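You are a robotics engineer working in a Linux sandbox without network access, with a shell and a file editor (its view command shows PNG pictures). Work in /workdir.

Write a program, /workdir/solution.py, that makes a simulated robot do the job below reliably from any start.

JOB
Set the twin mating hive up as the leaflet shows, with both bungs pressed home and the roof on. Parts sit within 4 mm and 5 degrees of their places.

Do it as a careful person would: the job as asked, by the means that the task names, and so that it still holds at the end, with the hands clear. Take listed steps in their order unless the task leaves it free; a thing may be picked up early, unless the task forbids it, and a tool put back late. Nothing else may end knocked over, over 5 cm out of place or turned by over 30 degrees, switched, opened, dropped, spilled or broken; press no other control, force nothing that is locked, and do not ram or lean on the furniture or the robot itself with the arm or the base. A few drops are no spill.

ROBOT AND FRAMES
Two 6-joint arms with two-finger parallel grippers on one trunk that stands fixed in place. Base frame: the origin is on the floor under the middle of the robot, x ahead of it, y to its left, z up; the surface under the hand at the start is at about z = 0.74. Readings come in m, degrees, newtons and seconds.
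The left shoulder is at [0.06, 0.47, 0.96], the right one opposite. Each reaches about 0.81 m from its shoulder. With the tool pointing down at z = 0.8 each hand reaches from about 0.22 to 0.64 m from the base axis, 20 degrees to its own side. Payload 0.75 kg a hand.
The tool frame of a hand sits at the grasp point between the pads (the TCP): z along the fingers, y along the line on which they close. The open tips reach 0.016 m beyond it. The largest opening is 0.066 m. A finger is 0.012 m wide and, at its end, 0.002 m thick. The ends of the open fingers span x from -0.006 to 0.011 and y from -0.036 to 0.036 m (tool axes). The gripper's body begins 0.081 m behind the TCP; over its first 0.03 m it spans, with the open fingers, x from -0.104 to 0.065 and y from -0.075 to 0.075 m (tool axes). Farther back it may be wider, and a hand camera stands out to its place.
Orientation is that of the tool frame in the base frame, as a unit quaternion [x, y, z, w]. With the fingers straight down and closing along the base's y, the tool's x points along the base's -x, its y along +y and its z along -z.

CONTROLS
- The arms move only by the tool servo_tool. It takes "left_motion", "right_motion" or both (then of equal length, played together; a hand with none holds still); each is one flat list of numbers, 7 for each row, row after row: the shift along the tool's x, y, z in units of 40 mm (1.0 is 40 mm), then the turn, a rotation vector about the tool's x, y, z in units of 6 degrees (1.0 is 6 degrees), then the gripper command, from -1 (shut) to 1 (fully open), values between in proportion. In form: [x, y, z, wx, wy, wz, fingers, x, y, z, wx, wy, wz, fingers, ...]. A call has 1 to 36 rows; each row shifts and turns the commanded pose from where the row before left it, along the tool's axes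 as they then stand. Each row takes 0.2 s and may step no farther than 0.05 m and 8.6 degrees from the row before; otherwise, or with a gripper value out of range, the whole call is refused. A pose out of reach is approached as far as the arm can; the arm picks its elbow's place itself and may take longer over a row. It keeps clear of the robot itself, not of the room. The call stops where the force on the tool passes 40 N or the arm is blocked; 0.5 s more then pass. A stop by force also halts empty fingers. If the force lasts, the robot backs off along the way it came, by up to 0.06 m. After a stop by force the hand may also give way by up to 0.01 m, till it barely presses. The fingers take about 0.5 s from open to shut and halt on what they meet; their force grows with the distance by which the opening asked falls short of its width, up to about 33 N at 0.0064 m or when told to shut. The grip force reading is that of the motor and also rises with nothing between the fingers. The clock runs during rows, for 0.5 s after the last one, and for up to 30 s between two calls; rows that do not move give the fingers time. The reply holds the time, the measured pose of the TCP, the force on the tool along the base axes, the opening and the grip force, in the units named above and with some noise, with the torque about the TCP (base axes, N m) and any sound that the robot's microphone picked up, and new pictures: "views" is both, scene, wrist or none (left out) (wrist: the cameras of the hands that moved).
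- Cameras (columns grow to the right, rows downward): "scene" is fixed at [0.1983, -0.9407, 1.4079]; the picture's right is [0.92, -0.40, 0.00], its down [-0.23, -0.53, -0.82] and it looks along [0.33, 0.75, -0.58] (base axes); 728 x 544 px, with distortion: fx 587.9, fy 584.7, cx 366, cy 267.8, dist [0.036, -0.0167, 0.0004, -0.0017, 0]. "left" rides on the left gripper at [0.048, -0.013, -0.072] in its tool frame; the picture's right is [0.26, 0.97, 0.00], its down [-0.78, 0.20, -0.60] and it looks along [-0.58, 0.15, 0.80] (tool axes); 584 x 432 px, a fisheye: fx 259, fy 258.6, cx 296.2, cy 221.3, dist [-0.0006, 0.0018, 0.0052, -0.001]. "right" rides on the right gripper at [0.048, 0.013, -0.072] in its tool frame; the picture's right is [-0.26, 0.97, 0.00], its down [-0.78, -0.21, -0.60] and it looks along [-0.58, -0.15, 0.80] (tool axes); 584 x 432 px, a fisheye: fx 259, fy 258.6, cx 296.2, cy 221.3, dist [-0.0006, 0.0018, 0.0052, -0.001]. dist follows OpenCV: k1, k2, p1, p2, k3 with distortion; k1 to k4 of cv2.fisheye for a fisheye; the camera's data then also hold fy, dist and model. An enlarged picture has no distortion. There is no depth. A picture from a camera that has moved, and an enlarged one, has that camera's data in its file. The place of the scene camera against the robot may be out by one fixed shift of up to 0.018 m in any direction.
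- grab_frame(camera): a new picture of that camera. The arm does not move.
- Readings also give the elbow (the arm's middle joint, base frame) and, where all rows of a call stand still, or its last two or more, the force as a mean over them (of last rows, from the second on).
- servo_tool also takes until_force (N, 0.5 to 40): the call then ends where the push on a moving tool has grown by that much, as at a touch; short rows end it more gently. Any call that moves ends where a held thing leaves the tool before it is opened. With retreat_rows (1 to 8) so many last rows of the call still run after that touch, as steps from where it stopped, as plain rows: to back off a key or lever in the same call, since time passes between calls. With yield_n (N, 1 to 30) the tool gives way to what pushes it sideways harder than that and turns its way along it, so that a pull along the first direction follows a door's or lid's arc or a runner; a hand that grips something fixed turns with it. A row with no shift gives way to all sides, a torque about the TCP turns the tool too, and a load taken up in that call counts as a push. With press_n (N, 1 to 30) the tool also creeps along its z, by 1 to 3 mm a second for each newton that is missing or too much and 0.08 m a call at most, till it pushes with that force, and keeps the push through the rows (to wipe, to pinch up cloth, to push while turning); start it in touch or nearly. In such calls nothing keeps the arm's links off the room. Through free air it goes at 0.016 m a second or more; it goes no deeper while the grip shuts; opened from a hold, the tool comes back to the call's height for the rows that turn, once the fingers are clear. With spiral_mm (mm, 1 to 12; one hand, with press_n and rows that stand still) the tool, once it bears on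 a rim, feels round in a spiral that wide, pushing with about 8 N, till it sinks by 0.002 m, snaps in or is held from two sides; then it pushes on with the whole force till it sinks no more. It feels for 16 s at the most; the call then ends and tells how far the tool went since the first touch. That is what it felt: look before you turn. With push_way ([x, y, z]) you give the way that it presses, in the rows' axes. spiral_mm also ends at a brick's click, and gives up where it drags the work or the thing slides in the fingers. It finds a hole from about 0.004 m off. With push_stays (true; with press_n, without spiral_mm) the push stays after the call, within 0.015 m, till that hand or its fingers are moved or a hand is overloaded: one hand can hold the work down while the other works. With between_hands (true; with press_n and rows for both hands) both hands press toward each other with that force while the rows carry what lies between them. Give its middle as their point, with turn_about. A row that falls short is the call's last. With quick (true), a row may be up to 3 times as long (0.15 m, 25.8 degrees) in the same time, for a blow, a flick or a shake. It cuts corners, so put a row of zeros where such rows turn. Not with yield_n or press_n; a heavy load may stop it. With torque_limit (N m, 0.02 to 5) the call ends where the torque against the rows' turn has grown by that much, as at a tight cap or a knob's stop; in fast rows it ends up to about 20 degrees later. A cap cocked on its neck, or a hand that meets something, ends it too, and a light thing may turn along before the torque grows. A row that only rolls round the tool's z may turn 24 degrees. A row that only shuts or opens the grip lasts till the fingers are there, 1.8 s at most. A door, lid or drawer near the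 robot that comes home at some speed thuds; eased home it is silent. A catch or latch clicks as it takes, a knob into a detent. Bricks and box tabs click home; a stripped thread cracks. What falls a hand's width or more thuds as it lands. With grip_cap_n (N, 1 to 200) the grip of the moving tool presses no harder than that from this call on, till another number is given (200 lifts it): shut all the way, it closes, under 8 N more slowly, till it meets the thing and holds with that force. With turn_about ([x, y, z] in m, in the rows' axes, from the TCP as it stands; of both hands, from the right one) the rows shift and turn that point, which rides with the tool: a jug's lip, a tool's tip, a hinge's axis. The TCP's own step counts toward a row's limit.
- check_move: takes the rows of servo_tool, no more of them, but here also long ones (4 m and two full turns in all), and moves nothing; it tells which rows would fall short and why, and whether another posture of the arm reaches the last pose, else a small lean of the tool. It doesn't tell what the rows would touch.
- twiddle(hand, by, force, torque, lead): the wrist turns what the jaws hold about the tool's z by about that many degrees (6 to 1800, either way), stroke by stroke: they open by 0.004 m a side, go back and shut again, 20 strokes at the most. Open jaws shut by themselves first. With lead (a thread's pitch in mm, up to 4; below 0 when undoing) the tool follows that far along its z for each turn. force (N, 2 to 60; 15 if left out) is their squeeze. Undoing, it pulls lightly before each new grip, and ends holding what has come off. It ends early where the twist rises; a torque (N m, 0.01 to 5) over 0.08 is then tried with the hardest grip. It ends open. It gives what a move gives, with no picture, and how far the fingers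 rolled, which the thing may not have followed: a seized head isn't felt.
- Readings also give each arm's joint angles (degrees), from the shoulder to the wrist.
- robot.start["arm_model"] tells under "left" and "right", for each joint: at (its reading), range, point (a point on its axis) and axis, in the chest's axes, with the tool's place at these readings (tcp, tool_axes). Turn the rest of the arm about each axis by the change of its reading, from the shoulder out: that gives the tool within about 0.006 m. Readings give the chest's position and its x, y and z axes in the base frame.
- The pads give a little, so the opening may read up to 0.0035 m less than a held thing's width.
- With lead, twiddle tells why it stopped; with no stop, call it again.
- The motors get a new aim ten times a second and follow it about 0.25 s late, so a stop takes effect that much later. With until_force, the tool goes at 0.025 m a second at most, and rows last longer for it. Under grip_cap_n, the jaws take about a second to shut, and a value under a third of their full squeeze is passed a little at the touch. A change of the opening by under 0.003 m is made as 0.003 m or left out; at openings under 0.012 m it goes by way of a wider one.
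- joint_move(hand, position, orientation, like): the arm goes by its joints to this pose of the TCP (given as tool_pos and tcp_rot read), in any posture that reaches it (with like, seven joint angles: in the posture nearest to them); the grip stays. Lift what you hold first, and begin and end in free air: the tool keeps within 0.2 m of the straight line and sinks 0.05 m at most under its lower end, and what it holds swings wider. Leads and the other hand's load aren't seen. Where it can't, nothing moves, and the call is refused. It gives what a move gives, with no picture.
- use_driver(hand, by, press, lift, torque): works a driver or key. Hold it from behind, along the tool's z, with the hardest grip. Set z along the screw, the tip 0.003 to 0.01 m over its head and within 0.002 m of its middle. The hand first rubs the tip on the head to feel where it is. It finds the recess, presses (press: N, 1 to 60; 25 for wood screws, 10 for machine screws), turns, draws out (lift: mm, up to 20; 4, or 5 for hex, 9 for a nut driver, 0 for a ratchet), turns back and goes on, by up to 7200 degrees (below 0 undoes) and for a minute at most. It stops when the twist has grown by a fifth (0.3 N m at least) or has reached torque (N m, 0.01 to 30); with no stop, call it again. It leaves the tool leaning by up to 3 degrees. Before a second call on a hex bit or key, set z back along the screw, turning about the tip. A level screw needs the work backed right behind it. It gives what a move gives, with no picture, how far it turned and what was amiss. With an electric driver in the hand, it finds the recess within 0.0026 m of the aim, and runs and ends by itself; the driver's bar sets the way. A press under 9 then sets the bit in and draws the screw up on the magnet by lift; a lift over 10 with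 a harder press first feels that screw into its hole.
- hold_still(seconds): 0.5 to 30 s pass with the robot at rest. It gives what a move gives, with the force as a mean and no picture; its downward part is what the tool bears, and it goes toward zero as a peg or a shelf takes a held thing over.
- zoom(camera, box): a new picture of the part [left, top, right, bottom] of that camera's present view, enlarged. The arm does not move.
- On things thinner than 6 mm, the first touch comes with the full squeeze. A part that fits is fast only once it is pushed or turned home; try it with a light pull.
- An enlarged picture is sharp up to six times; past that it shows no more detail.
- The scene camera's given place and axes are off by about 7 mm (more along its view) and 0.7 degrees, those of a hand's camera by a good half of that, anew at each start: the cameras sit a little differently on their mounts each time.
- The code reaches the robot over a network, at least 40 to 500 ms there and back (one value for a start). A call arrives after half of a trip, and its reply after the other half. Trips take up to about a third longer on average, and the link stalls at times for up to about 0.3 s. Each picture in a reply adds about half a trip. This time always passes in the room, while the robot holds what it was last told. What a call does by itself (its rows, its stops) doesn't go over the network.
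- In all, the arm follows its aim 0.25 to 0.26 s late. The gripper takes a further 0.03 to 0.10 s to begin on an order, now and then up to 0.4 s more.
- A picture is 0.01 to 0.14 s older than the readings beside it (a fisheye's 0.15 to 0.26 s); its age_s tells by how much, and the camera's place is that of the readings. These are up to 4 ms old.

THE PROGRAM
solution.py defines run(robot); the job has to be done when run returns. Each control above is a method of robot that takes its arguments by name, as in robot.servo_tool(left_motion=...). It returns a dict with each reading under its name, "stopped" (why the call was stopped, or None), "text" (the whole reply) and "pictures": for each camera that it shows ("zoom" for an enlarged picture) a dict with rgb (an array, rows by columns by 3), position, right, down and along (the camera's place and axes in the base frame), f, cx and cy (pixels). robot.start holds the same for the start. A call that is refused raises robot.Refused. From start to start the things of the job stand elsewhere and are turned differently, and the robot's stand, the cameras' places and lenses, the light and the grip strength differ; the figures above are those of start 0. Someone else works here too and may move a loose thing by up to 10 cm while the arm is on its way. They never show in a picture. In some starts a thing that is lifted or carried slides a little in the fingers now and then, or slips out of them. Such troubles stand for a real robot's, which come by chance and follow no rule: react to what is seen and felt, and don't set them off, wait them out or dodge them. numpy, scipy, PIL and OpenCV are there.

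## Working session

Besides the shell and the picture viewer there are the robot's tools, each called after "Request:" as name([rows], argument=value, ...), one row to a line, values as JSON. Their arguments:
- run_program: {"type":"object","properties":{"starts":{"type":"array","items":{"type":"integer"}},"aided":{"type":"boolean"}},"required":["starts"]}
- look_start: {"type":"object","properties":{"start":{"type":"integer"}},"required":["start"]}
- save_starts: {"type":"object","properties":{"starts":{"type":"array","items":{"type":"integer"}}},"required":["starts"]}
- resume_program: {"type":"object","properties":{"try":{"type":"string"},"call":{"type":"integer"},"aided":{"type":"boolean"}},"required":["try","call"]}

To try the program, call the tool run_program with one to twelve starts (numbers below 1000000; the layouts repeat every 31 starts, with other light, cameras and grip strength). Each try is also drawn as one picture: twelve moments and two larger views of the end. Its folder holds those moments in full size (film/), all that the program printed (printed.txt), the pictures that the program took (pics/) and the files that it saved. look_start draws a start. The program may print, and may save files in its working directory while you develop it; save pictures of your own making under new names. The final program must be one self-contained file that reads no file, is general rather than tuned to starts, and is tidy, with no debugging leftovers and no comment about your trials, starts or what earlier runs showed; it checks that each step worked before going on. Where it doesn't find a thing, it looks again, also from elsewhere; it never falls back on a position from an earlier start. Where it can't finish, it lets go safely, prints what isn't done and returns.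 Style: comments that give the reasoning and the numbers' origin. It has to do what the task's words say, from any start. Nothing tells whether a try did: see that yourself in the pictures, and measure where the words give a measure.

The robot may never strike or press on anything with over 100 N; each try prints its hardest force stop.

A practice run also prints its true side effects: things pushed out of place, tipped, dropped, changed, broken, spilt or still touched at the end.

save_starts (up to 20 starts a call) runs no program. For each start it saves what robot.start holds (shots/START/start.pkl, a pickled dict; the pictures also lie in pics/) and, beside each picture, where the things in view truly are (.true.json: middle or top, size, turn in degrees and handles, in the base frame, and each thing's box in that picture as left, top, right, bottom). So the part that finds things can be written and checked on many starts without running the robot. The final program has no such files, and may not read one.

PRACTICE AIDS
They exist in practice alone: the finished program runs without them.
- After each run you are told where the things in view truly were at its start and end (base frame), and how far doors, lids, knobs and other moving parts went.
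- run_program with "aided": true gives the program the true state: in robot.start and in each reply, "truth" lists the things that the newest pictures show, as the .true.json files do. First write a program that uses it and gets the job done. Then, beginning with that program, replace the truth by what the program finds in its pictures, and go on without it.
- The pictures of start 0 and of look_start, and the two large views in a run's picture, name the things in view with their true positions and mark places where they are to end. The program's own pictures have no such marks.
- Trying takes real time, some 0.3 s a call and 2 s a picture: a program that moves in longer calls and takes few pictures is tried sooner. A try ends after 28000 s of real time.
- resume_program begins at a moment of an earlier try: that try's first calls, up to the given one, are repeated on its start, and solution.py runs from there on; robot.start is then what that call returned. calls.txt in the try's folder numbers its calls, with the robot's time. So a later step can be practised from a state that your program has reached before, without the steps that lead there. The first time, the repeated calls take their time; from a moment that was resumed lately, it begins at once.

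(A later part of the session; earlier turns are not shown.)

```bash
cd /workdir && cat src/35_grips.py && sed -n 1,217p src/64_looking.py
```

```text
# ---------------------------------------------------------------------------------------------
# The ways to hold each thing, and the places where the things belong.
# ---------------------------------------------------------------------------------------------

def hand_probes(parts, opening):
    """Points on the hand, with margins that grow away from the fingertips: its turn is less sure than their place."""
    points = np.vstack([parts[side].probes + [0, side * opening / 2, 0] for side in (-1, 1)]
                       + [parts["palm"].probes, parts["camera"].probes])
    return np.c_[points, 0.03 * np.linalg.norm(points - PINCH, axis=1)]


def row_of(xs, ys, zs):
    return list(itertools.product(xs, ys, zs))


def both_signs(*values):
    return sorted({sign * value for value in values for sign in (-1, 1)})


X_AXIS, Y_AXIS, Z_AXIS = np.eye(3)
# For each kind: pinch points, closing axis and width (mm), and whether the hold is fit for setting
# the thing in its place.  The other holds serve to pick it up and hand it over.
PINCHES = {
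    "divider": [(row_of(both_signs(0, 18, 36), [0], [96]), Y_AXIS, 6, True),
                (row_of(both_signs(52), [0], [45, 75]) + row_of(both_signs(0, 36), [0], [10]), Y_AXIS, 6, False)],
    "feeder": [(row_of(both_signs(0, 15, 30, 40), [0], [76]), Y_AXIS, 32, True),
               (row_of(both_signs(42), [0], [20, 45]), Y_AXIS, 32, False),
               (row_of(both_signs(60), both_signs(8), [76.5]), Z_AXIS, 7, False)],
    "frame": [(row_of(both_signs(0, 14, 28, 38), [0], [86.5]), Y_AXIS, 22, True),
              (row_of(both_signs(49), [0], [20, 55]), Y_AXIS, 18, False),
              (row_of(both_signs(49), both_signs(6), [22, 45, 66]), X_AXIS, 6, False),
              (row_of(both_signs(0, 30), both_signs(5), [3]), Z_AXIS, 6, False),
              (row_of(both_signs(59), both_signs(5), [86.5]) + row_of([0], both_signs(7.5), [86.5]), Z_AXIS, 7, False)],
    "slide": [([(0, -14, 47)], X_AXIS, 12, True),
              (row_of([0], [-1.5], [14, 30, 46]), X_AXIS, 40, False),
              (row_of(both_signs(15), [-1.5], [31, 46]), Y_AXIS, 3, False),
              (row_of(both_signs(15), [-1.5], [27.5]), Z_AXIS, 55, False),
              ([(0, -16, 46)], Z_AXIS, 18, False)],
    "cover": [(row_of(both_signs(46), both_signs(0, 20, 38), [17.5]), X_AXIS, 12, True)],
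    "bung": [([(0, 0, 13.5)], X_AXIS, 35, True)],
    "roof": [(row_of(both_signs(0, 15), [0], [57]), Y_AXIS, 20, True)],
    "hive": [(row_of(both_signs(20, 55, 90), both_signs(66), [92]), Y_AXIS, 12, True),
             (row_of(both_signs(128), both_signs(0, 35), [105]), X_AXIS, 12, True)],
}


# The hand as balls: centre, radius, and whether the ball goes along with a finger.
HAND_BALLS = np.array([(x * MM, side * y * MM, z * MM, radius * MM, on_finger) for x, y, z, radius, on_finger in (
    (4, 6, 8, 8, 1), (1, 12, -12, 14, 1), (0, 24, -48, 25, 1), (0, 45, -92, 38, 0), (-70, 0, -110, 38, 0),
    (52, 0, -83, 32, 0), (0, 0, -150, 45, 0)) for side in ((-1, 1) if y else (1,))])


class Grips:
    """All holds of one kind of thing, as tool poses in the thing's frame."""

    def __init__(self, kind, shape, parts):
        tools, widths, fit = [], [], []
        for pinches, axis, width, for_setting in PINCHES[kind]:
            down = -Z_AXIS if axis[2] == 0 else X_AXIS
            leans = turn(1, np.arange(0, 360, 7.5) * DEG)
            frames = [np.array([np.cross(y, down), y, down]).T @ leans for y in (axis, -axis)]
            found = (pose(np.vstack(frames), np.array(pinches)[:, None] * MM) @ pose(p=-PINCH)).reshape(-1, 4, 4)
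            # The open hand must get there without touching the thing itself.
            probes = hand_probes(parts, (width + 5) * MM)
            found = found[np.minimum(*(clearances(found @ shift(z=-back), probes, [(shape, np.eye(4))])[1]
                                       for back in (0, 0.02))) > 0]
            if kind == "bung":
                found = (likenesses(kind)[:, None] @ found[found[:, 0, 1] > 0]).reshape(-1, 4, 4)
            tools += list(found)
            widths += [width * MM] * len(found)
            fit += [for_setting] * len(found)
        self.tools, self.widths, self.fit = np.array(tools), np.array(widths), np.array(fit)
        # A thing turns in the fingers the more easily the farther to one side its weight hangs.
        self.costs = np.linalg.norm((apply(self.tools, PINCH) - shape.centre)[:, :2], axis=1) / 0.04
        self.probes = hand_probes(parts, self.widths.max())

    def off_bench(self, M):
        """Which holds keep the hand off the bench while the thing lies at M."""
        return clearance(M @ self.tools, self.probes, []) > 2 * MM

    def beside(self, tools, widths):
        """For other holds of the same thing: the room between a hand there and one at each of these holds."""
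        def balls(tools, widths):
            opened = np.sign(HAND_BALLS[:, :3] * Y_AXIS) * (HAND_BALLS[:, 4] * widths[:, None] / 2)[..., None]
            return np.swapaxes(apply(tools, HAND_BALLS[:, :3] + opened), 0, 1).astype(np.float32)

        room = np.full((len(tools), len(self.tools)), FAR, np.float32)
        for (a, radius_a), (b, radius_b) in itertools.product(zip(balls(tools, widths), HAND_BALLS[:, 3]),
                                                              zip(balls(self.tools, self.widths), HAND_BALLS[:, 3])):
            np.minimum(room, cdist(a, b) - radius_a - radius_b, out=room)
        # The two arms come from opposite sides.
        return np.where(tools[:, :3, 2] @ self.tools[:, :3, 2].T < 0.2, room, -FAR)

    def passing_costs(self):
        return passing_cost(self.beside(self.tools, self.widths))


def passing_cost(room):
    return np.where(room > 6 * MM, 8 + ((FAR - room) / (10 * MM)) ** 2, np.inf)


def placed(x, y, z, yaw_deg):
    return standing(x * MM, y * MM, z * MM, yaw_deg * DEG)


# Each part's places in the hive's frame, in the leaflet's order.
SEATS = {
    "divider": [placed(0, 0, FLOOR, 90)],
    "feeder": [placed(x, 0, LEDGE - 73, 90) for x in FEEDER_SLOTS],
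    "frame": [placed(x, 0, LEDGE - 83, 90) for x in FRAME_SLOTS],
    "slide": [placed(x, -72.5, FLOOR, 0) for x in ENTRANCES],
    "cover": [placed(x, 0, RIM - 4.5, 0) for x in COVER_PLACES],
    "bung": [placed(x, 0, RIM - 0.5, 0) for x in COVER_PLACES],
    "roof": [placed(0, 0, 100, 0)],
}
# How far over its seat a part is clear of the hive.
HOVER = {"divider": 0.118, "feeder": 0.097, "frame": 0.107, "slide": 0.042, "cover": 0.03, "bung": 0.03, "roof": 0.05}
# Beside a hanging part there is little room for the fingers; once its lugs are in their 13 mm deep
# notches it is left to drop the rest.
DROP = collections.defaultdict(float, feeder=0.005, frame=0.005)


# How the things that can be put aside lie on the bench, as turns about their x axes in degrees: a
# slide rests on its back or on its tab.  Frames and the divider stay in their stands until needed.
RESTS = {"feeder": (0,), "slide": (-90, 64), "cover": (0,), "bung": (0,), "roof": (0,)}


def lying(shape, R, x=0.0, y=0.0):
    """The pose(s) of a thing that touches the bench in an attitude."""
    return pose(R, np.stack(np.broadcast_arrays(x, y, TABLE_Z - (R[..., 2, :] @ shape.hull.T).min(-1)), -1))


def likenesses(kind):
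    """The turns after which a thing looks the same."""
    count = {"slide": 1, "hive": 1, "bung": 24}.get(kind, 2)
    return standing(0, 0, 0, np.arange(count) * 2 * np.pi / count)


# ---------------------------------------------------------------------------------------------
# Looking: keeping track of the known things, and finding the missing ones.
# ---------------------------------------------------------------------------------------------

# Large things come first, so that they explain their pixels and hide what lies behind them.
INVENTORY = ("roof", "hive", "full rack", "cover 1", "cover 2", "leaflet", "flask", "feeder 1", "feeder 2",
             "standing divider", "slide stand", "slide 1", "slide 2", "bung 1", "bung 2")
ROUGH = ("leaflet", "flask")                    # mere obstacles, with shapes true to some millimetres only
FIXTURES = ROUGH + ("rack", "divider stand", "slide stand")
# The share of edge points that show: over 0.45 where a thing is, under 0.35 at most chance likenesses.
CERTAIN, SURE, DOUBTFUL = 0.72, 0.42, 0.25
LEVEL_PLAY, FREE_PLAY = spread([4, 4, 0], [0, 0, 3]), spread(3, 3)
SEATED_PLAY = spread([1.2, 1.2, 0.7], [0.5, 0.5, 0.8])
SURE_FRONT = 60         # the landing board's whole length, seen twice

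Seat = collections.namedtuple("Seat", "base local")
# Where the parts that come on a stand have their places on it; a slide leans there, by its tab's weight.
STANDS = {"divider": [Seat("divider stand", placed(0, 0, 8, 0))],
          "frame": [Seat("rack", placed(*place, 0)) for _, place in GROUPS["full rack"][1:]],
          "slide": [Seat("slide stand", turned @ placed(x, 0, 8, -90) @ pose(turn(0, 3 * DEG)))
                    for x in (-28.8, 31.7) for turned in (np.eye(4), HALF_TURN)]}


class Looker(World):
    def __init__(self, robot):
        super().__init__(robot)
        # For each thing not in sight: its last pose, and how high over the bench it may lie tumbled.
        self.missing = {name: (None, 0.02 * (kind_of(name) == "slide")) for name in INVENTORY}
        self.seated, self.unchecked, self.front_odds = {}, [], 0
        # Things that only one view has shown so far, and the poses of those that a second view did not bear out.
        self.unconfirmed, self.phantoms = {}, []

    def seat_pose(self, seat):
        return self.pose(seat.base) @ seat.local

    def all_seated(self, kind):
        return sum(kind_of(name) == kind for name in self.seated) == len(SEATS[kind])

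    def free_seats(self, kind):
        seats = [Seat("hive", M) for M in SEATS.get(kind, ())]
        if kind == "bung":
            # A bung follows its cover's hole: its 6 mm stem goes into a board whose top is at 10 mm.
            seats = [Seat(name, shift(z=4 * MM)) for name in self.seated if kind_of(name) == "cover"]
        taken = [self.seat_pose(seat)[:3, 3] for name, seat in self.seated.items() if kind_of(name) == kind]
        return [seat for seat in seats
                if all(np.linalg.norm(self.seat_pose(seat)[:3, 3] - place) > 0.01 for place in taken)]

    def put(self, name, M, cov, play):
        """play: how the thing may have moved between two looks."""
        self.add(name, None, M, cov, self.shapes[kind_of(name)])
        self.nodes[name].play = play
        self.things.append(name)
        self.missing.pop(name, None)

    def forget(self, name):
        self.things.remove(name)
        self.nodes[name].shape = None

    def lose(self, name, mistaken=False):
        """A thing is not where it was believed to be: it was moved, or it fell, maybe onto something."""
        tops = [self.corners(other)[:, 2].max() - TABLE_Z for other in self.things
                if other not in (name, *ROUGH) and self.apart(name, other) < 0.02]
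        self.missing[name] = self.pose(name), max([0.02, *tops]) * (name not in ("hive", *FIXTURES))
        if mistaken or name in self.unconfirmed:
            self.phantoms.append((kind_of(name), self.pose(name)))
        if name in self.unconfirmed:
            self.missing[name] = self.unconfirmed.pop(name)[0]
        self.unseat(name)
        self.forget(name)

    def assume_seated(self, name, seat):
        """Takes a part to be in a seat, until a check says otherwise."""
        self.attach(name, seat.base)
        self.seated[name] = seat
        self.unchecked.append(name)

    def unseat(self, name):
        self.seated.pop(name, None)
        self.unchecked = [other for other in self.unchecked if other != name]

    def in_hive(self, name):
        return name != "hive" and "hive" in self.things and self.apart(name, "hive") < -0.01

    def level(self, name):
        """A thing that stands upright on the bench, or in its stand, has that one's height and hardly a tilt."""
        (M, H), stands = self.relative(name, None), STANDS.get(kind_of(name))
        height = TABLE_Z + (stands[0].local[2, 3] if stands else 0)
        if M[2, 2] > 0.98 and M[2, 3] < height + 0.012 and not self.in_hive(name):
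            flat = standing(M[0, 3], M[1, 3], height, yaw_of(M))
            self.update(H[2:5], difference(M, flat)[2:5], spread(0.3, 2 if stands else 0.1)[2:5, 2:5])
            self.nodes[name].play = LEVEL_PLAY

    def enter(self, name, match):
        """Takes a thing that was found into the belief."""
        M, tumbled = match.found, self.missing[name][1]
        if kind_of(name) in SEATS:
            self.unconfirmed[name] = self.missing[name], match.view
        if tumbled:
            self.put(name, M, spread(50, 20), FREE_PLAY)
        else:
            upright = standing(M[0, 3], M[1, 3], TABLE_Z, yaw_of(M))
            self.put(name, upright, spread([50, 50, 0.3], [0.1, 0.1, 20]), LEVEL_PLAY)
        self.absorb(name, match, spread(8, 1.5) * (name in ROUGH))
        if tumbled:
            self.level(name)
        for number, (kind, place) in enumerate(GROUPS.get(name, ())):
            part = f"frame {number}" if kind == "frame" else kind
            self.put(part, np.eye(4), spread([1.5, 1, 0.3], [0.5, 0.3, 0.7]) * bool(number), LEVEL_PLAY)
            self.nodes[part].parent, self.nodes[part].local = name, pose(p=np.array(place) * MM)
            self.attach(part, None)
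        if name in GROUPS:
            self.forget(name)
        if kind_of(name) in RESTS:
            self.bench_seen |= ground_gap(footprint(BENCH_GRID[:, :, None]), self.footprint(name)) < 0.01
        if name == "hive":
            self.front_odds = 0
            self.weigh_front(match.picture)
        elif "hive" in self.things:
            for (base, local), turned in itertools.product(self.free_seats(kind_of(name)), likenesses(kind_of(name))):
                distance, angle = gap(self.pose(base) @ local @ turned, M)
                if distance < 6 * MM and angle < 10 * DEG and name not in self.seated:
                    self.assume_seated(name, Seat(base, local @ turned))

    def discover(self, camera):
        """Looks for the missing things in a camera's whole view."""
        whole = Search(self, self.shoot(camera))
        self.see_fingers(whole.picture)
        whole.map_bench()
        for name in list(self.missing):
            self.pick_out(whole, name)

    def pick_out(self, whole, name):
        """Tests the best guesses for a thing, each in an enlarged picture."""
        kind, shape, (last, tumbled), tried = kind_of(name), self.shapes[kind_of(name)], self.missing[name], []
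        seats = STANDS.get(kind, []) + ([] if last is None else self.free_seats(kind))
        places = [self.seat_pose(seat) for seat in seats if seat.base in self.things]
        hints = [] if last is None else [last]

        def odds(match):
            """A thing is likeliest near its last place, and with the same side up."""
            return match.merit + sum(match.found[2, :3] @ M[2, :3] / 4 - gap(match.found, M)[0] / 0.2 for M in hints)

        for guess in sorted(whole.find(kind, tumbled, hints, places), key=odds, reverse=True):
            middle = apply(guess.found, shape.centre)
            if (guess.support < DOUBTFUL or guess.filled < 0.4 or len(tried) == 3
                    or any(np.linalg.norm(middle - other) < shape.radius / 2 for other in tried)):
                continue
            tried.append(middle)
            close = self.shoot(whole.picture.camera, apply(guess.found, shape.corners), 0.02)
            for match in sorted(Search(self, close).find(kind, tumbled, [guess.found, *hints], places), key=odds)[-1:]:
                enough = DOUBTFUL if name in ROUGH else SURE if match.credible else CERTAIN
                if match.support > enough and (match.filled > 0.55 or match.support > CERTAIN and match.filled > 0.3):
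                    self.enter(name, match)
                    return

    def see_fingers(self, picture):
        """The fingers' outlines tell how the camera sits on its hand."""
        for name in (f"{picture.camera} finger 0", f"{picture.camera} finger 2"):
            if name in self.nodes:
                match = self.match(picture, name)
                if match.count >= 30 and match.support > 0.6:
                    self.absorb(name, match, spread(0.2, 0.3))

    def track(self, picture, name):
        """True if the thing shows near its believed pose, False if it is gone, None if the picture cannot tell."""
        play = self.nodes[name].play
        match = expected = self.match(picture, name)
        if match.count < 25:
            return None
        # The worse the match, the farther afield a better one is sought; a few points would fit in many places.
        moved = 0
        # The hive's long edges match even after it was pushed along them.
        for enough, scale, fewest in ((0.85, 1, 0), (CERTAIN if name == "hive" else 0.55, 12, 80)):
            if match.support < enough:
                other = self.match(picture, name, scale * play)
                if other.count > np.clip(0.7 * match.count, fewest, 150) and other.score > match.score + 0.25:
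                    match, moved = other, scale
        if match.support < CERTAIN:
            # In deep shade a thing loses its colour, so only the bench's own colour tells that it is gone.
            labels = match.face_labels(self.bench[picture.camera])
            bare = np.mean(labels == BENCH) > 0.5
            if bare or match.support < SURE or name != "hive" and np.isin(labels, COLOURS[kind_of(name)]).mean() < 0.4:
                return False if (bare or expected.support < DOUBTFUL) and expected.count > 60 else None
        self.loosen(name, 4 * moved * play)
        self.absorb(name, match)
        # A chance likeness to an upright thing does not outlast a change of the viewpoint by a fifth of its distance.
        if (name in self.unconfirmed and match.support > CERTAIN and match.count > 60 and self.pose(name)[2, 2] > 0.98
                and gap(match.view, self.unconfirmed[name][1])[0] > 0.2 * np.linalg.norm(match.seen[:3, 3])):
            del self.unconfirmed[name]
        return True

    def weigh_front(self, picture):
        """The landing board tells the hive's front from its back: it shows green where the bench would show."""
        node, view = self.nodes["hive"], self.pose(f"{picture.camera} camera")
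        for side in (-1, 1):
            board = np.linspace((-125, side * 87, 4), (125, side * 87, 4), 30) * MM
            spots = apply(inverse(view) @ self.pose("hive"), board)
            pixels = picture.project(spots)
            shown = picture.inside(pixels) & (trace(self.bodies(), view, picture.rays(pixels))[0] > spots[:, 2] - 0.015)
            labels = paint_labels(picture.colours(pixels[None]), self.bench[picture.camera])[0, shown]
            self.front_odds -= side * (np.sum(labels == GREEN) - np.sum(labels == BENCH))
        if self.front_odds < 0:
            H = np.zeros((6, len(self.cov)))
            H[:, node.index] = adjoint(HALF_TURN)
            self.front_odds, node.local = -self.front_odds, node.local @ HALF_TURN
            self.carry("hive", H)

    def look(self, camera, names, points=None):
        """One picture of some points, or of the whole view; tells for each thing what track does."""
        picture = self.shoot(camera, points)
        self.see_fingers(picture)
        seen = {name: self.track(picture, name) for name in names}
        if seen.get("hive") and self.front_odds < SURE_FRONT:
            self.weigh_front(picture)
        return seen
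```

```bash
cd /workdir/dev && ./seg 039_start5 280 345 'LOSE|find|enter|CONFIRM|CLOSEUP|frame 3|SEEK' | cut -c1-210 | head -70; grep -n "def lying_odds" -A22 ../src/60_world.py
```

```text
   track #281 left frame 3 True s0.91/2.12 n289 d (-1.3 0.1 0.5) (0.1 0.0 0.1)
SET left frame 3 (-24 0 19) t=0
 LOSE #284 frame 3 err(-17 -62 68) yaw55 tilt20/73
SEEK ['frame 3']
   find #291 scene f542 frame: [s0.59 f0.94 m5.62 n92 (256 57)] [s0.60 f0.91 m5.58 n94 (256 60)] [s0.44 f0.92 m5.57 n32 (367 7)]
   find #292 scene f3239 frame: [s0.24 f0.91 m5.29 n278 (569 253)] [s0.87 f0.00 m5.12 n118 (574 246)] [s0.72 f0.93 m5.09 n82 (575 247)]
   find #293 scene f2958 frame: [s0.75 f0.85 m6.73 n306 (256 124)] [s0.69 f0.85 m6.51 n311 (256 125)] [s0.73 f0.91 m6.37 n352 (272 93)]
 enter frame 3 (258.0 102.5 753.8)(90.4 -1.1 4.5) err(-316 -111 -0) yaw-90 tilt5/0
CONFIRM #293 frame 3 err(-316 -111 -0) yaw-90 tilt5/0
CLOSEUP #295 frame 3 right
   track #296 right frame 3 False s0.10/-1.91 n249 s0.14/-1.77 n248 s0.26/-1.20 n249
 LOSE #296 frame 3 err(-316 -111 -0) yaw-90 tilt5/0
   find #297 right f257 frame: [s0.61 f0.98 m5.78 n56 (799 493)] [s0.61 f0.70 m5.67 n33 (367 8)] [s0.63 f0.98 m5.66 n54 (803 496)]
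   find #298 right f886 frame: [s0.61 f0.71 m6.29 n106 (368 8)] [s0.36 f0.55 m4.85 n140 (416 19)] [s0.16 f0.35 m3.37 n302 (273 40)]
 enter frame 3 (371.2 9.0 757.3)(-76.0 0.6 2.3) err(-208 -205 3) yaw-76 tilt2/0
CONFIRM #298 frame 3 err(-208 -205 3) yaw-76 tilt2/0
CLOSEUP #302 frame 3 left
   track #303 left frame 3 False s0.24/-1.04 n200 s0.52/-0.42 n226 s0.31/-1.14 n190
 LOSE #303 frame 3 err(-208 -205 3) yaw-76 tilt2/0
   find #304 left f257 frame: [s0.56 f0.92 m5.60 n248 (236 144)] [s0.66 f0.84 m5.52 n182 (245 96)] [s0.60 f0.83 m5.43 n208 (246 95)]
   find #305 left f712 frame: [s0.61 f0.62 m5.54 n450 (244 99)] [s0.45 f0.67 m5.28 n450 (263 73)] [s0.41 f0.70 m5.21 n450 (260 77)]
 enter frame 3 (243.0 99.8 825.9)(114.7 20.8 53.4) err(-306 -89 52) yaw-65 tilt56/0
CONFIRM #305 frame 3 err(-306 -89 52) yaw-65 tilt56/0
CLOSEUP #309 frame 3 right
   track #310 right frame 3 False s0.06/-2.05 n361 s0.09/-1.86 n368 s0.09/-1.88 n318
 LOSE #310 frame 3 err(-306 -89 52) yaw-65 tilt56/0
   find #311 right f257 frame: [s0.63 f0.99 m5.39 n67 (795 514)] [s0.66 f0.99 m5.31 n61 (889 432)] [s0.55 f0.99 m5.22 n62 (833 497)]
   find #312 right f1343 frame: [s0.60 f1.00 m6.61 n427 (889 517)] [s0.51 f0.85 m5.91 n377 (915 503)] [s0.62 f0.84 m5.87 n378 (913 503)]
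   find #313 right f1277 frame: [s0.62 f1.00 m6.46 n353 (888 499)] [s0.33 f1.00 m5.51 n280 (806 451)] [s0.28 f0.84 m5.43 n354 (572 263)]
   find #314 right f1286 frame: [s0.60 f1.00 m6.61 n415 (897 514)] [s0.63 f0.99 m6.47 n359 (880 503)] [s0.52 f0.80 m5.97 n422 (887 490)]
SEEK ['frame 3']
   find #317 scene f542 frame: [s0.65 f0.91 m5.85 n113 (257 30)] [s0.59 f0.91 m5.50 n86 (256 31)] [s0.38 f1.00 m5.31 n65 (567 269)]
   find #318 scene f2931 frame: [s0.65 f0.96 m6.68 n446 (256 30)] [s0.61 f0.97 m6.66 n449 (257 29)] [s0.63 f0.97 m6.57 n450 (256 28)]
 enter frame 3 (257.9 8.2 753.3)(-89.1 -0.1 -5.7) err(-316 -205 -1) yaw-89 tilt6/0
CONFIRM #318 frame 3 err(-316 -205 -1) yaw-89 tilt6/0
CLOSEUP #320 frame 3 right
   track #321 right frame 3 False s0.07/-1.97 n267 s0.14/-1.78 n268 s0.06/-1.92 n187
 LOSE #321 frame 3 err(-316 -205 -1) yaw-89 tilt6/0
   find #322 right f257 frame: [s0.66 f0.86 m5.30 n112 (599 -484)] [s0.67 f0.73 m5.22 n82 (697 -486)] [s0.63 f0.89 m5.22 n118 (601 -483)]
   find #323 right f1012 frame: [s0.29 f0.79 m4.85 n313 (588 -507)] [s0.28 f0.80 m4.76 n319 (588 -506)] [s0.26 f0.76 m4.69 n362 (602 -506)]
   find #324 right f1087 frame: [s0.67 f0.75 m5.82 n353 (697 -487)] [s0.61 f0.75 m5.66 n375 (697 -486)] [s0.26 f0.81 m4.78 n314 (593 -511)]
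 enter frame 3 (696.4 -485.9 806.6)(-53.9 22.3 105.3) err(81 -721 -3) yaw-54 tilt104/0
CONFIRM #324 frame 3 err(81 -721 -3) yaw-54 tilt104/0
CLOSEUP #326 frame 3 right
   track #327 right frame 3 False s0.03/-2.08 n331 s0.10/-1.86 n300 s0.06/-2.00 n232
 LOSE #327 frame 3 err(81 -721 -3) yaw-54 tilt104/0
   find #328 right f257 frame: [s0.89 f0.92 m5.24 n215 (442 -604)] [s0.89 f0.93 m5.23 n228 (447 -604)] [s0.57 f0.91 m4.62 n372 (469 -575)]
   find #329 right f855 frame: [s0.88 f0.90 m5.58 n248 (445 -604)] [s0.87 f0.88 m5.50 n244 (444 -604)] [s0.36 f0.98 m5.07 n142 (353 -537)]
 enter frame 3 (444.6 -603.7 750.8)(179.4 -1.4 33.8) err(-132 -792 -11) yaw-1 tilt34/0
CONFIRM #329 frame 3 err(-132 -792 -11) yaw-1 tilt34/0
CLOSEUP #331 frame 3 right
   track #332 right frame 3 True s0.07/-2.06 n320 s0.12/-1.81 n322 s0.54/-0.24 n282 d (-8.3 21.5 -14.1) (-10.9 2.1 0.4)
 LOSE #332 frame 3 err(-126 -825 -7) yaw1 tilt23/0
   find #333 right f257 frame: [s0.38 f0.79 m5.19 n404 (249 -500)] [s0.37 f0.78 m5.11 n426 (250 -505)] [s0.28 f0.69 m4.67 n410 (283 -630)]
   find #334 right f766 frame: [s0.62 f0.71 m5.83 n450 (345 -604)] [s0.60 f0.69 m5.77 n450 (345 -603)] [s0.62 f0.59 m5.59 n450 (531 -599)]
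   find #335 right f759 frame: [s0.53 f0.71 m5.71 n450 (265 -512)] [s0.50 f0.69 m5.47 n450 (266 -510)] [s0.48 f0.71 m5.42 n450 (272 -516)]
 enter frame 3 (264.9 -512.0 804.0)(-147.7 -86.5 -123.6) err(-314 -770 4) yaw32 tilt92/0
CONFIRM #335 frame 3 err(-314 -770 4) yaw32 tilt92/0
CLOSEUP #337 frame 3 right
   track #338 right frame 3 None s0.28/-1.19 n293 s0.27/-1.08 n292 s0.26/-1.28 n331
 LOSE #338 frame 3 err(-314 -770 3) yaw32 tilt92/0
   find #339 right f257 frame: [s0.31 f0.55 m4.37 n326 (264 -537)] [s0.31 f0.54 m4.24 n285 (264 -512)] [s0.28 f0.54 m4.22 n291 (263 -512)]
   find #340 right f953 frame: [s0.46 f0.72 m5.47 n450 (274 -532)] [s0.42 f0.72 m5.37 n450 (285 -563)] [s0.45 f0.65 m5.33 n450 (277 -526)]
 enter frame 3 (276.6 -526.1 791.9)(77.3 -78.5 -7.0) err(-316 -781 2) yaw77 tilt79/0
CONFIRM #340 frame 3 err(-316 -781 2) yaw77 tilt79/0
CLOSEUP #342 frame 3 right
   track #343 right frame 3 False s0.12/-1.81 n259 s0.14/-1.74 n267 s0.23/-1.30 n264
 LOSE #343 frame 3 err(-316 -781 2) yaw77 tilt79/0
   find #344 right f257 frame: [s0.39 f0.65 m4.65 n255 (477 -607)] [s0.42 f0.65 m4.60 n220 (419 -606)] [s0.38 f0.64 m4.57 n245 (476 -607)]
   find #345 right f837 frame: [s0.38 f0.63 m4.94 n450 (414 -607)] [s0.36 f0.64 m4.89 n450 (431 -607)] [s0.36 f0.64 m4.89 n450 (432 -606)]
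137:    def lying_odds(self, shape, M):
138-        """A thing mostly lies steady on the bench, and else touches another; any other pose gets 0."""
139-        others = [(self.nodes[name].shape, inverse(self.pose(name)) @ M) for name in self.things]
140-        if any(np.mean(other.distance(apply(seen, shape.samples)) < -2 * MM) > 0.15 for other, seen in others):
141-            return 0
142-        steady = (shape.rests[:, 2] @ M[2, :3]).max() > np.cos(12 * DEG)
143-        if steady and abs(apply(M, shape.hull)[:, 2].min() - TABLE_Z) < 0.01:
144-            return 1.4
145-        return int(any(other.distance(apply(seen, shape.probes)).min() < 8 * MM for other, seen in others))
146-
147-    def shoot(self, camera, points=None, margin=0.015):
148-        """An enlarged picture that holds these points, or the whole view."""
149-        f, middle, size = self.lenses[camera]
150-        low, high = (np.zeros(2), size) if camera == "scene" else (middle - 0.72 * f, middle + 0.72 * f)
151-        if points is not None:
152-            seen = apply(inverse(self.pose(f"{camera} camera")), points)
153-            off_axis = np.linalg.norm(seen[:, :2], axis=1, keepdims=True)
154-            angle = np.arctan2(off_axis, seen[:, 2:])
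155-            # The scene camera is nearly a pinhole; a fisheye's radius grows with the angle itself.
156-            pixels = middle + f * unit(seen[:, :2]) * (np.tan(np.minimum(angle, 1.3)) if camera == "scene"
157-                                                       else np.minimum(angle, 0.75))
158-            room = f * margin / np.median(np.linalg.norm(seen, axis=1))
159-            low, high = pixels.min(0) - room, pixels.max(0) + room
```

View /workdir/runs/039_start5/film.png

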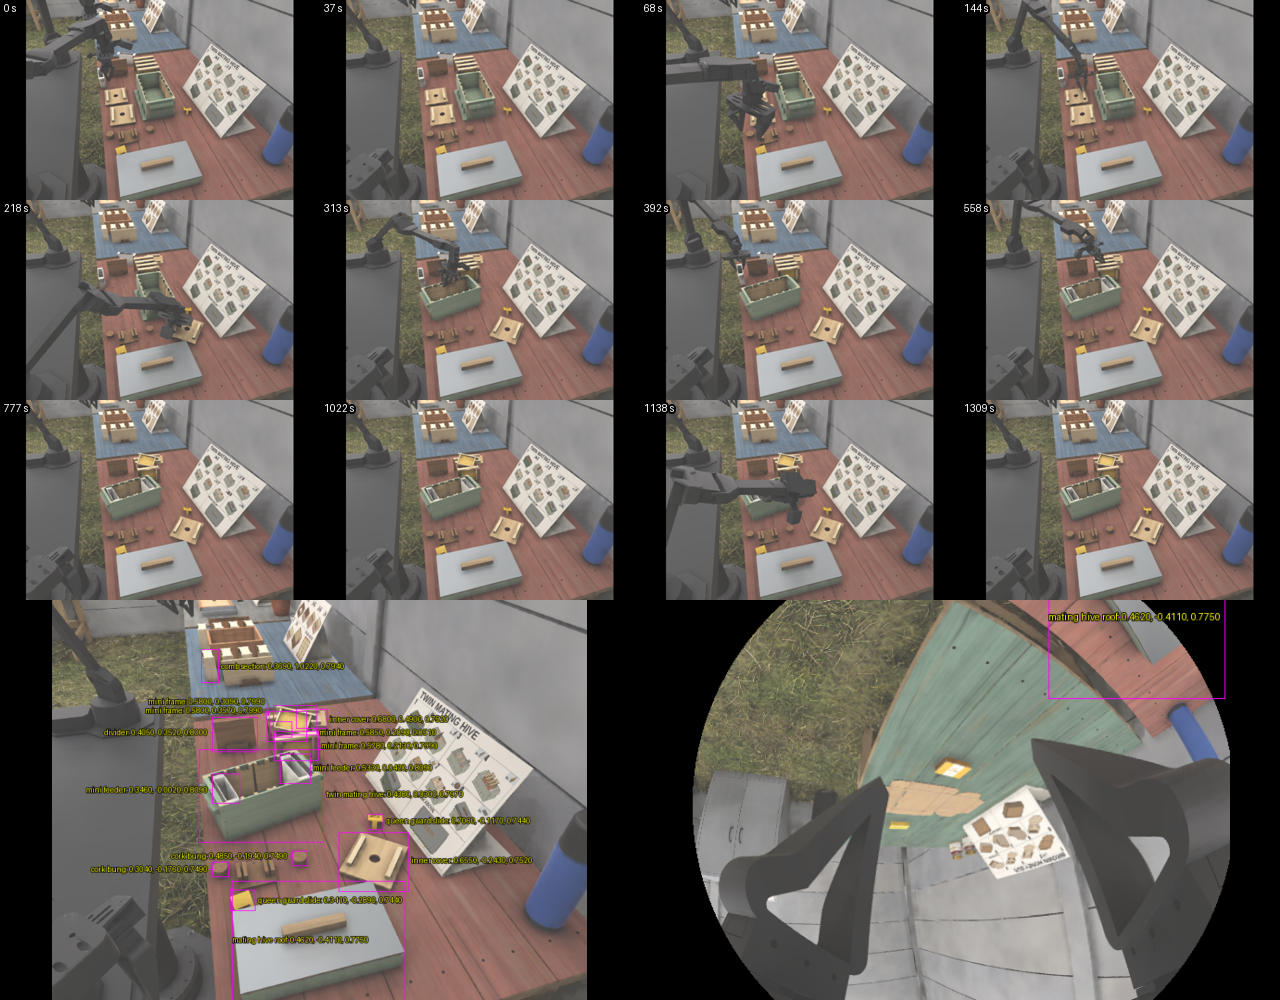

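```bash
cd /workdir/dev && ls -t | head -30 | tr '\n' ' '; echo; cat ov.py; grep -ln "Search(" t*.py | tr '\n' ' '; sed -n 1,200p hooks.py | grep -n "def \|class " ; ls ../runs/039_start5/cp | tr '\n' ' '
```

```text
__pycache__ drop.json sol.py run_drop.py resume.json t53.py slips.py t52.py t51.py t50.py t40.py proof.py slides.py hooks.py unused.py hl d12.py e32.py d11.py d10.py seg e31.py d9.py d8.py d7.py run_resume.py e4.py d6.py d5.py e3.py 
"""overlay: ov.py run n [n...]  -> v/a.png"""
import sys;sys.path.insert(0,'/workdir/dev')
from vt import *
from hooks import *
def overlay(v,size=584,lines=True):
    d=decode(v['rec'])['pictures']['zoom'];pic=Picture(d,v['cam']);k=size/d['rgb'].shape[0]
    im=cv2.resize(np.clip(d['rgb']*1.2,0,255).astype(np.uint8),None,fx=k,fy=k,interpolation=cv2.INTER_AREA if k<1 else cv2.INTER_CUBIC)
    bodies=[(SH[kind_of(n)],M) for n,M in v['things'].items()]+[b for T,w in v['hands'].values() for b in fingers(T,w)]
    for sh,M in bodies if lines else []:
        P=apply(inverse(v['V'])@M,sh.points);P=P[P[:,2]>.02];u=pic.project(P);ok=pic.inside(u);P,u=P[ok],u[ok]
        if not len(P):continue
        dd=np.max([trace(bodies,v['V'],pic.rays(u+e))[0] for e in([.02,.01],[-.02,-.01],[.01,-.02],[-.01,.02])],0)
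        u=np.rint((u[dd>P[:,2]-.0004]+.5)*k-.5).astype(int);im[u[:,1],u[:,0]]=(0,255,255)
    cv2.putText(im,f"{v['n']} {v['cam']}",(4,14),0,.5,(255,255,255),1);return im
def sheet(ims,path='/workdir/v/a.png',width=1500):
    rows=[[]]
    for im in ims:
        if sum(i.shape[1] for i in rows[-1])+im.shape[1]>width:rows.append([])
        rows[-1].append(im)
    rows=[np.hstack(r) for r in rows if r];W=max(r.shape[1] for r in rows)
    cv2.imwrite(path,np.vstack([np.pad(r,((0,0),(0,W-r.shape[1]),(0,0))) for r in rows])[...,::-1])
if __name__=='__main__':
    V=views(sys.argv[1]);size=int(os.environ.get('S',480))
    sheet([overlay(V[min(V,key=lambda n:abs(n-int(a.rstrip('r'))))],size,not a.endswith('r')) for a in sys.argv[2:]])
t10.py t12.py t8.py 3:class Recorder:
4:    def __init__(s,robot):
7:    def _dump(s,rec):
11:    def __getattr__(s,m):
12:        def call(**k):
20:def records(run):
25:def decode(r):
29:class End(BaseException):pass
30:class Replay:
31:    class Refused(Exception):pass
32:    def __init__(s,run,stop=None):
34:    def __getattr__(s,m):
35:        def call(**k):
47:def log(*a):
50:def f1(v,n=1):return '('+' '.join(f'%.{n}f'%x for x in np.ravel(v))+')'
51:def show(M):
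53:def wrap_method(cls,name,after):
55:    def g(self,*a,**k):
58:def truth_error(w,name):
66:def install():
67:    def found(s,r,kind,*a,**k):log(f'   find #{s.world.robot.n} {s.picture.camera} f{s.picture.f:.0f} {kind}:',*['[s%.2f f%.2f m%.2f n%d %s]'%(m.support,m.filled,m.merit,m.count,f1(m.found[:2,3]*1000,0)) for m in r[:3]])
69:    def entered(s,r,name,*a):log(f' enter {name}',show(s.pose(name)),truth_error(s,name))
71:    def matched(s,r,pic,name,extra=0):s.__dict__.setdefault('_m',[]).append(r);s._m=s._m[-3:]
74:    def track(s,pic,name):
83:def trace_call(cls,name,before=None,after=None):
85:    def g(s,*a,**k):
91:def seat_off(w,name):
99:def true_off(w,name):
106:def checkpoint(w,tag):
113:def restore(path,robot):
122:def install2():
124:    def tl(s,h):
126:    def ms(s,h,tool,point=sol.PINCH):
153:    def step(s):
163:def install3():
164:    def dump(s,pic):
167:    def shot(s,r,*a,**k):s._pic=r
172:def views(run):
100.pkl 131.pkl 132.pkl 143.pkl 149.pkl 153.pkl 156.pkl 166.pkl 172.pkl 176.pkl 180.pkl 194.pkl 211.pkl 213.pkl 226.pkl 240.pkl 242.pkl 255.pkl 261.pkl 266.pkl 269.pkl 28.pkl 281.pkl 287.pkl 293.pkl 298.pkl 305.pkl 314.pkl 318.pkl 324.pkl 329.pkl 335.pkl 34.pkl 340.pkl 347.pkl 351.pkl 356.pkl 365.pkl 370.pkl 378.pkl 383.pkl 391.pkl 398.pkl 40.pkl 405.pkl 409.pkl 415.pkl 420.pkl 422.pkl 426.pkl 432.pkl 437.pkl 445.pkl 452.pkl 52.pkl 62.pkl 77.pkl 86.pkl 96.pkl 
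```

```bash
cd /workdir && sed -n 1,110p src/50_vision.py; sed -n 147,186p src/60_world.py
```

```text
# ---------------------------------------------------------------------------------------------
# Seeing.  A thing's edges are drawn into the picture where they are expected; along a line across
# each of them the program looks for the change of colour that the shapes predict there.
# ---------------------------------------------------------------------------------------------

# Each paint's mean brightness, red against green and yellow against blue, all as logarithms and
# relative to the bench: a camera's colour cast drops out of such differences.
TINTS = np.array([
    (0.00, 0.00, 0.00), (0.08, -0.37, -0.15), (0.38, -0.17, 0.05), (-0.20, -0.11, 0.02), (0.06, -0.085, 0.09),
    (-0.15, -0.14, 0.22), (0.30, -0.28, -0.19), (0.30, -0.13, 0.55), (0.25, -0.32, -0.26), (-0.05, -0.32, -0.15),
    (-0.40, -0.29, -0.23), (0.10, -0.29, -0.20), (-0.15, -0.60, -0.80)], np.float32)
TINT_AXES = np.array([(1 / 3, 1 / 3, 1 / 3), (1, -1, 0), (0.5, 0.5, -1)], np.float32)
USUAL_BENCH = np.array([4.7, 0.32, 0.26])
NO_EDGE = np.log(0.1)       # one edge point in ten fails to show even where the pose is right


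class Picture:
    """An enlarged picture, which is a pinhole view with its camera's own axes."""

    def __init__(self, data, camera):
        self.camera, self.f = camera, data["f"]
        self.middle = np.array([data["cx"], data["cy"]]) - 0.5
        self.rgb = cv2.GaussianBlur(data["rgb"].astype(np.float32), (0, 0), 0.7)
        self.size = np.array(self.rgb.shape[1::-1])

    def project(self, points):
        return self.middle + self.f * points[..., :2] / np.maximum(points[..., 2:], 1e-3)

    def rays(self, pixels):
        return np.concatenate([(pixels - self.middle) / self.f, np.ones_like(pixels[..., :1])], -1)

    def inside(self, pixels, margin=3):
        return ((pixels > margin) & (pixels < self.size - 1 - margin)).all(-1)

    def colours(self, pixels):
        return cv2.remap(self.rgb, pixels.astype(np.float32), None, cv2.INTER_LINEAR, borderMode=cv2.BORDER_REPLICATE)


def tint(rgb):
    return np.log(rgb + 1) @ TINT_AXES.T


def bench_tint(rgb, before, leeway):
    """The bench is the one big red surface: its tint is the commonest one within a leeway of the last known."""
    tints = tint(cv2.resize(rgb.astype(np.float32), (80, 60), interpolation=cv2.INTER_AREA)).reshape(-1, 3)
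    near = tints[np.linalg.norm(tints[:, 1:] - before[1:], axis=1) < leeway]
    if len(near) < 0.04 * len(tints):
        return before
    alike = cdist(near[::10, 1:], near[:, 1:]) < 0.04
    return np.median(near[alike[alike.sum(1).argmax()]], axis=0)


def paint_labels(rgb, bench):
    """Each pixel's likeliest paint.  Every paint is tried at several brightnesses, for a bright one clips."""
    paints = np.repeat([BENCH, GREEN, WOOD, BROWN, CORK, WAX, WHITE, YELLOW, SLATE, DARK, BLUE], 5)
    lights = np.tile([-0.5, -0.25, 0, 0.25, 0.5], len(paints) // 5)
    logs = np.linalg.solve(TINT_AXES, (bench + TINTS[paints] + np.outer(lights, [1, 0, 0])).T).T
    means = tint(np.minimum(np.exp(logs), 254)) - bench
    # The stronger a hue, the more it varies.
    weights = (np.array([0.13, 0.025, 0.02]) + abs(TINTS[paints] - TINTS[OTHER]) * [0, 0.06, 0.12]) ** -2
    constant = (weights * means ** 2).sum(1) + (lights / 0.25) ** 2
    terms = np.c_[weights, -2 * weights * means, constant].astype(np.float32)
    labels = np.zeros(rgb.shape[:2], np.uint8)
    for row, tints in enumerate(tint(rgb) - bench.astype(np.float32)):
        misfit = np.c_[tints ** 2, tints, np.ones(len(tints), np.float32)] @ terms.T
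        labels[row] = np.where(misfit.min(1) < 25, paints[misfit.argmin(1)], OTHER)
    return labels


def trace(bodies, view, rays):
    """Depth, body (-1 for the bench), paint and normal where rays from a camera first hit."""
    near = np.maximum(rays @ view[2, :3] / (TABLE_Z - view[2, 3]), 1e-3)
    body, normal = np.full(len(rays), -1), np.tile(UP, (len(rays), 1))
    spots = view[:2, 3] + rays @ view[:2, :3].T / near[:, None]
    paint = np.where(((spots > SURE_BENCH[0]) & (spots < SURE_BENCH[1])).all(1), BENCH, OTHER)
    directions = unit(rays)
    for index, (shape, M) in enumerate(bodies):
        back = inverse(M) @ view
        centre = (shape.centre - back[:3, 3]) @ back[:3, :3]
        beyond = centre @ centre - shape.radius ** 2
        close = np.flatnonzero(directions @ centre > (np.sqrt(beyond) if beyond > 0 else -np.inf))
        if len(close):
            hit, face = shape.cast(back[:3, 3], rays[close] @ back[:3, :3].T)
            first = hit > near[close]
            close, face = close[first], face[first]
            near[close], body[close], paint[close] = hit[first], index, shape.paints[face]
            normal[close] = shape.normals[face] @ M[:3, :3].T
    return 1 / near, body, paint, normal


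def density(x, sigma):
    return np.exp(-0.5 * ((x / sigma) ** 2).sum(-1)) / np.prod(np.sqrt(2 * np.pi) * sigma, axis=-1)


class Outline:
    """The visible edge points of a shape that lies at `seen` in the camera's frame."""

    def __init__(self, picture, shape, seen, view, others, most=450):
        self.picture, self.seen = picture, seen
        points, tangents = apply(seen, shape.points), shape.tangents @ seen[:3, :3].T
        pixels = picture.project(points)
        along = picture.project(points + tangents * MM) - pixels
        # A point every three pixels is enough, and fewer where the thing fills the picture.
        rank = shape.ranks * 3 / np.clip(np.linalg.norm(along, axis=1), 1e-6, 3)
        keep = np.flatnonzero(picture.inside(pixels, 5) & (points[:, 2] > 0.015) & (rank < 1))
        keep = keep[np.argsort(rank[keep])[:5 * most]]
        bodies = [(shape, view @ seen)] + others
        across = unit(along[:, ::-1] * [-1, 1])
    def shoot(self, camera, points=None, margin=0.015):
        """An enlarged picture that holds these points, or the whole view."""
        f, middle, size = self.lenses[camera]
        low, high = (np.zeros(2), size) if camera == "scene" else (middle - 0.72 * f, middle + 0.72 * f)
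        if points is not None:
            seen = apply(inverse(self.pose(f"{camera} camera")), points)
            off_axis = np.linalg.norm(seen[:, :2], axis=1, keepdims=True)
            angle = np.arctan2(off_axis, seen[:, 2:])
            # The scene camera is nearly a pinhole; a fisheye's radius grows with the angle itself.
            pixels = middle + f * unit(seen[:, :2]) * (np.tan(np.minimum(angle, 1.3)) if camera == "scene"
                                                       else np.minimum(angle, 0.75))
            room = f * margin / np.median(np.linalg.norm(seen, axis=1))
            low, high = pixels.min(0) - room, pixels.max(0) + room
            half = np.minimum(np.maximum((high - low) / 2, size / 12), size / 2)     # sharp up to six times
            centre = np.clip((low + high) / 2, half, size - half)
            low, high = centre - half, centre + half
        box = [int(value) for value in np.rint(np.r_[low, high])]
        picture = Picture(self.robot.zoom(camera=camera, box=box)["pictures"]["zoom"], camera)
        # Each camera has a colour cast of its own, which its first, wide view of the bench tells.  Later
        # pictures may be filled by brown or cork, whose tints are only 0.11 from the bench's.
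        before, leeway = (self.bench[camera], 0.06) if camera in self.bench else (USUAL_BENCH, 0.15)
        self.bench[camera] = bench_tint(picture.rgb, before, leeway)
        return picture

    def match(self, picture, name, extra=0):
        seen, H = self.relative(name, f"{picture.camera} camera")
        return Match(picture, self.nodes[name].shape, seen, H @ self.cov @ H.T + extra,
                     self.pose(f"{picture.camera} camera"), self.bodies(name), self.rng)

    def absorb(self, name, match, roughness=0):
        """A match is never better than a quarter of a pixel, nor than the shapes themselves."""
        seen, H = self.relative(name, f"{match.picture.camera} camera")
        blur = np.hypot(0.1 * MM, 0.25 * np.median(match.outline.pixel_size))
        surprise = difference(seen, match.measured[0]) + match.measured[1]
        noise = match.noise + spread(blur / MM, 0.1) + roughness
        # Its distance comes from its size in the picture, so a small thing far away is unsure in depth.
        noise[:3, :3] += np.outer(*[inverse(seen)[:3, 3] * 0.15 * MM / match.shape.radius] * 2)
        # A measurement far off all expectation is more likely a little wrong than the belief is.
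        oddness = surprise @ np.linalg.solve(H @ self.cov @ H.T + noise, surprise)
        self.update(H, surprise, noise * max(1, oddness / 15) ** 2)
```

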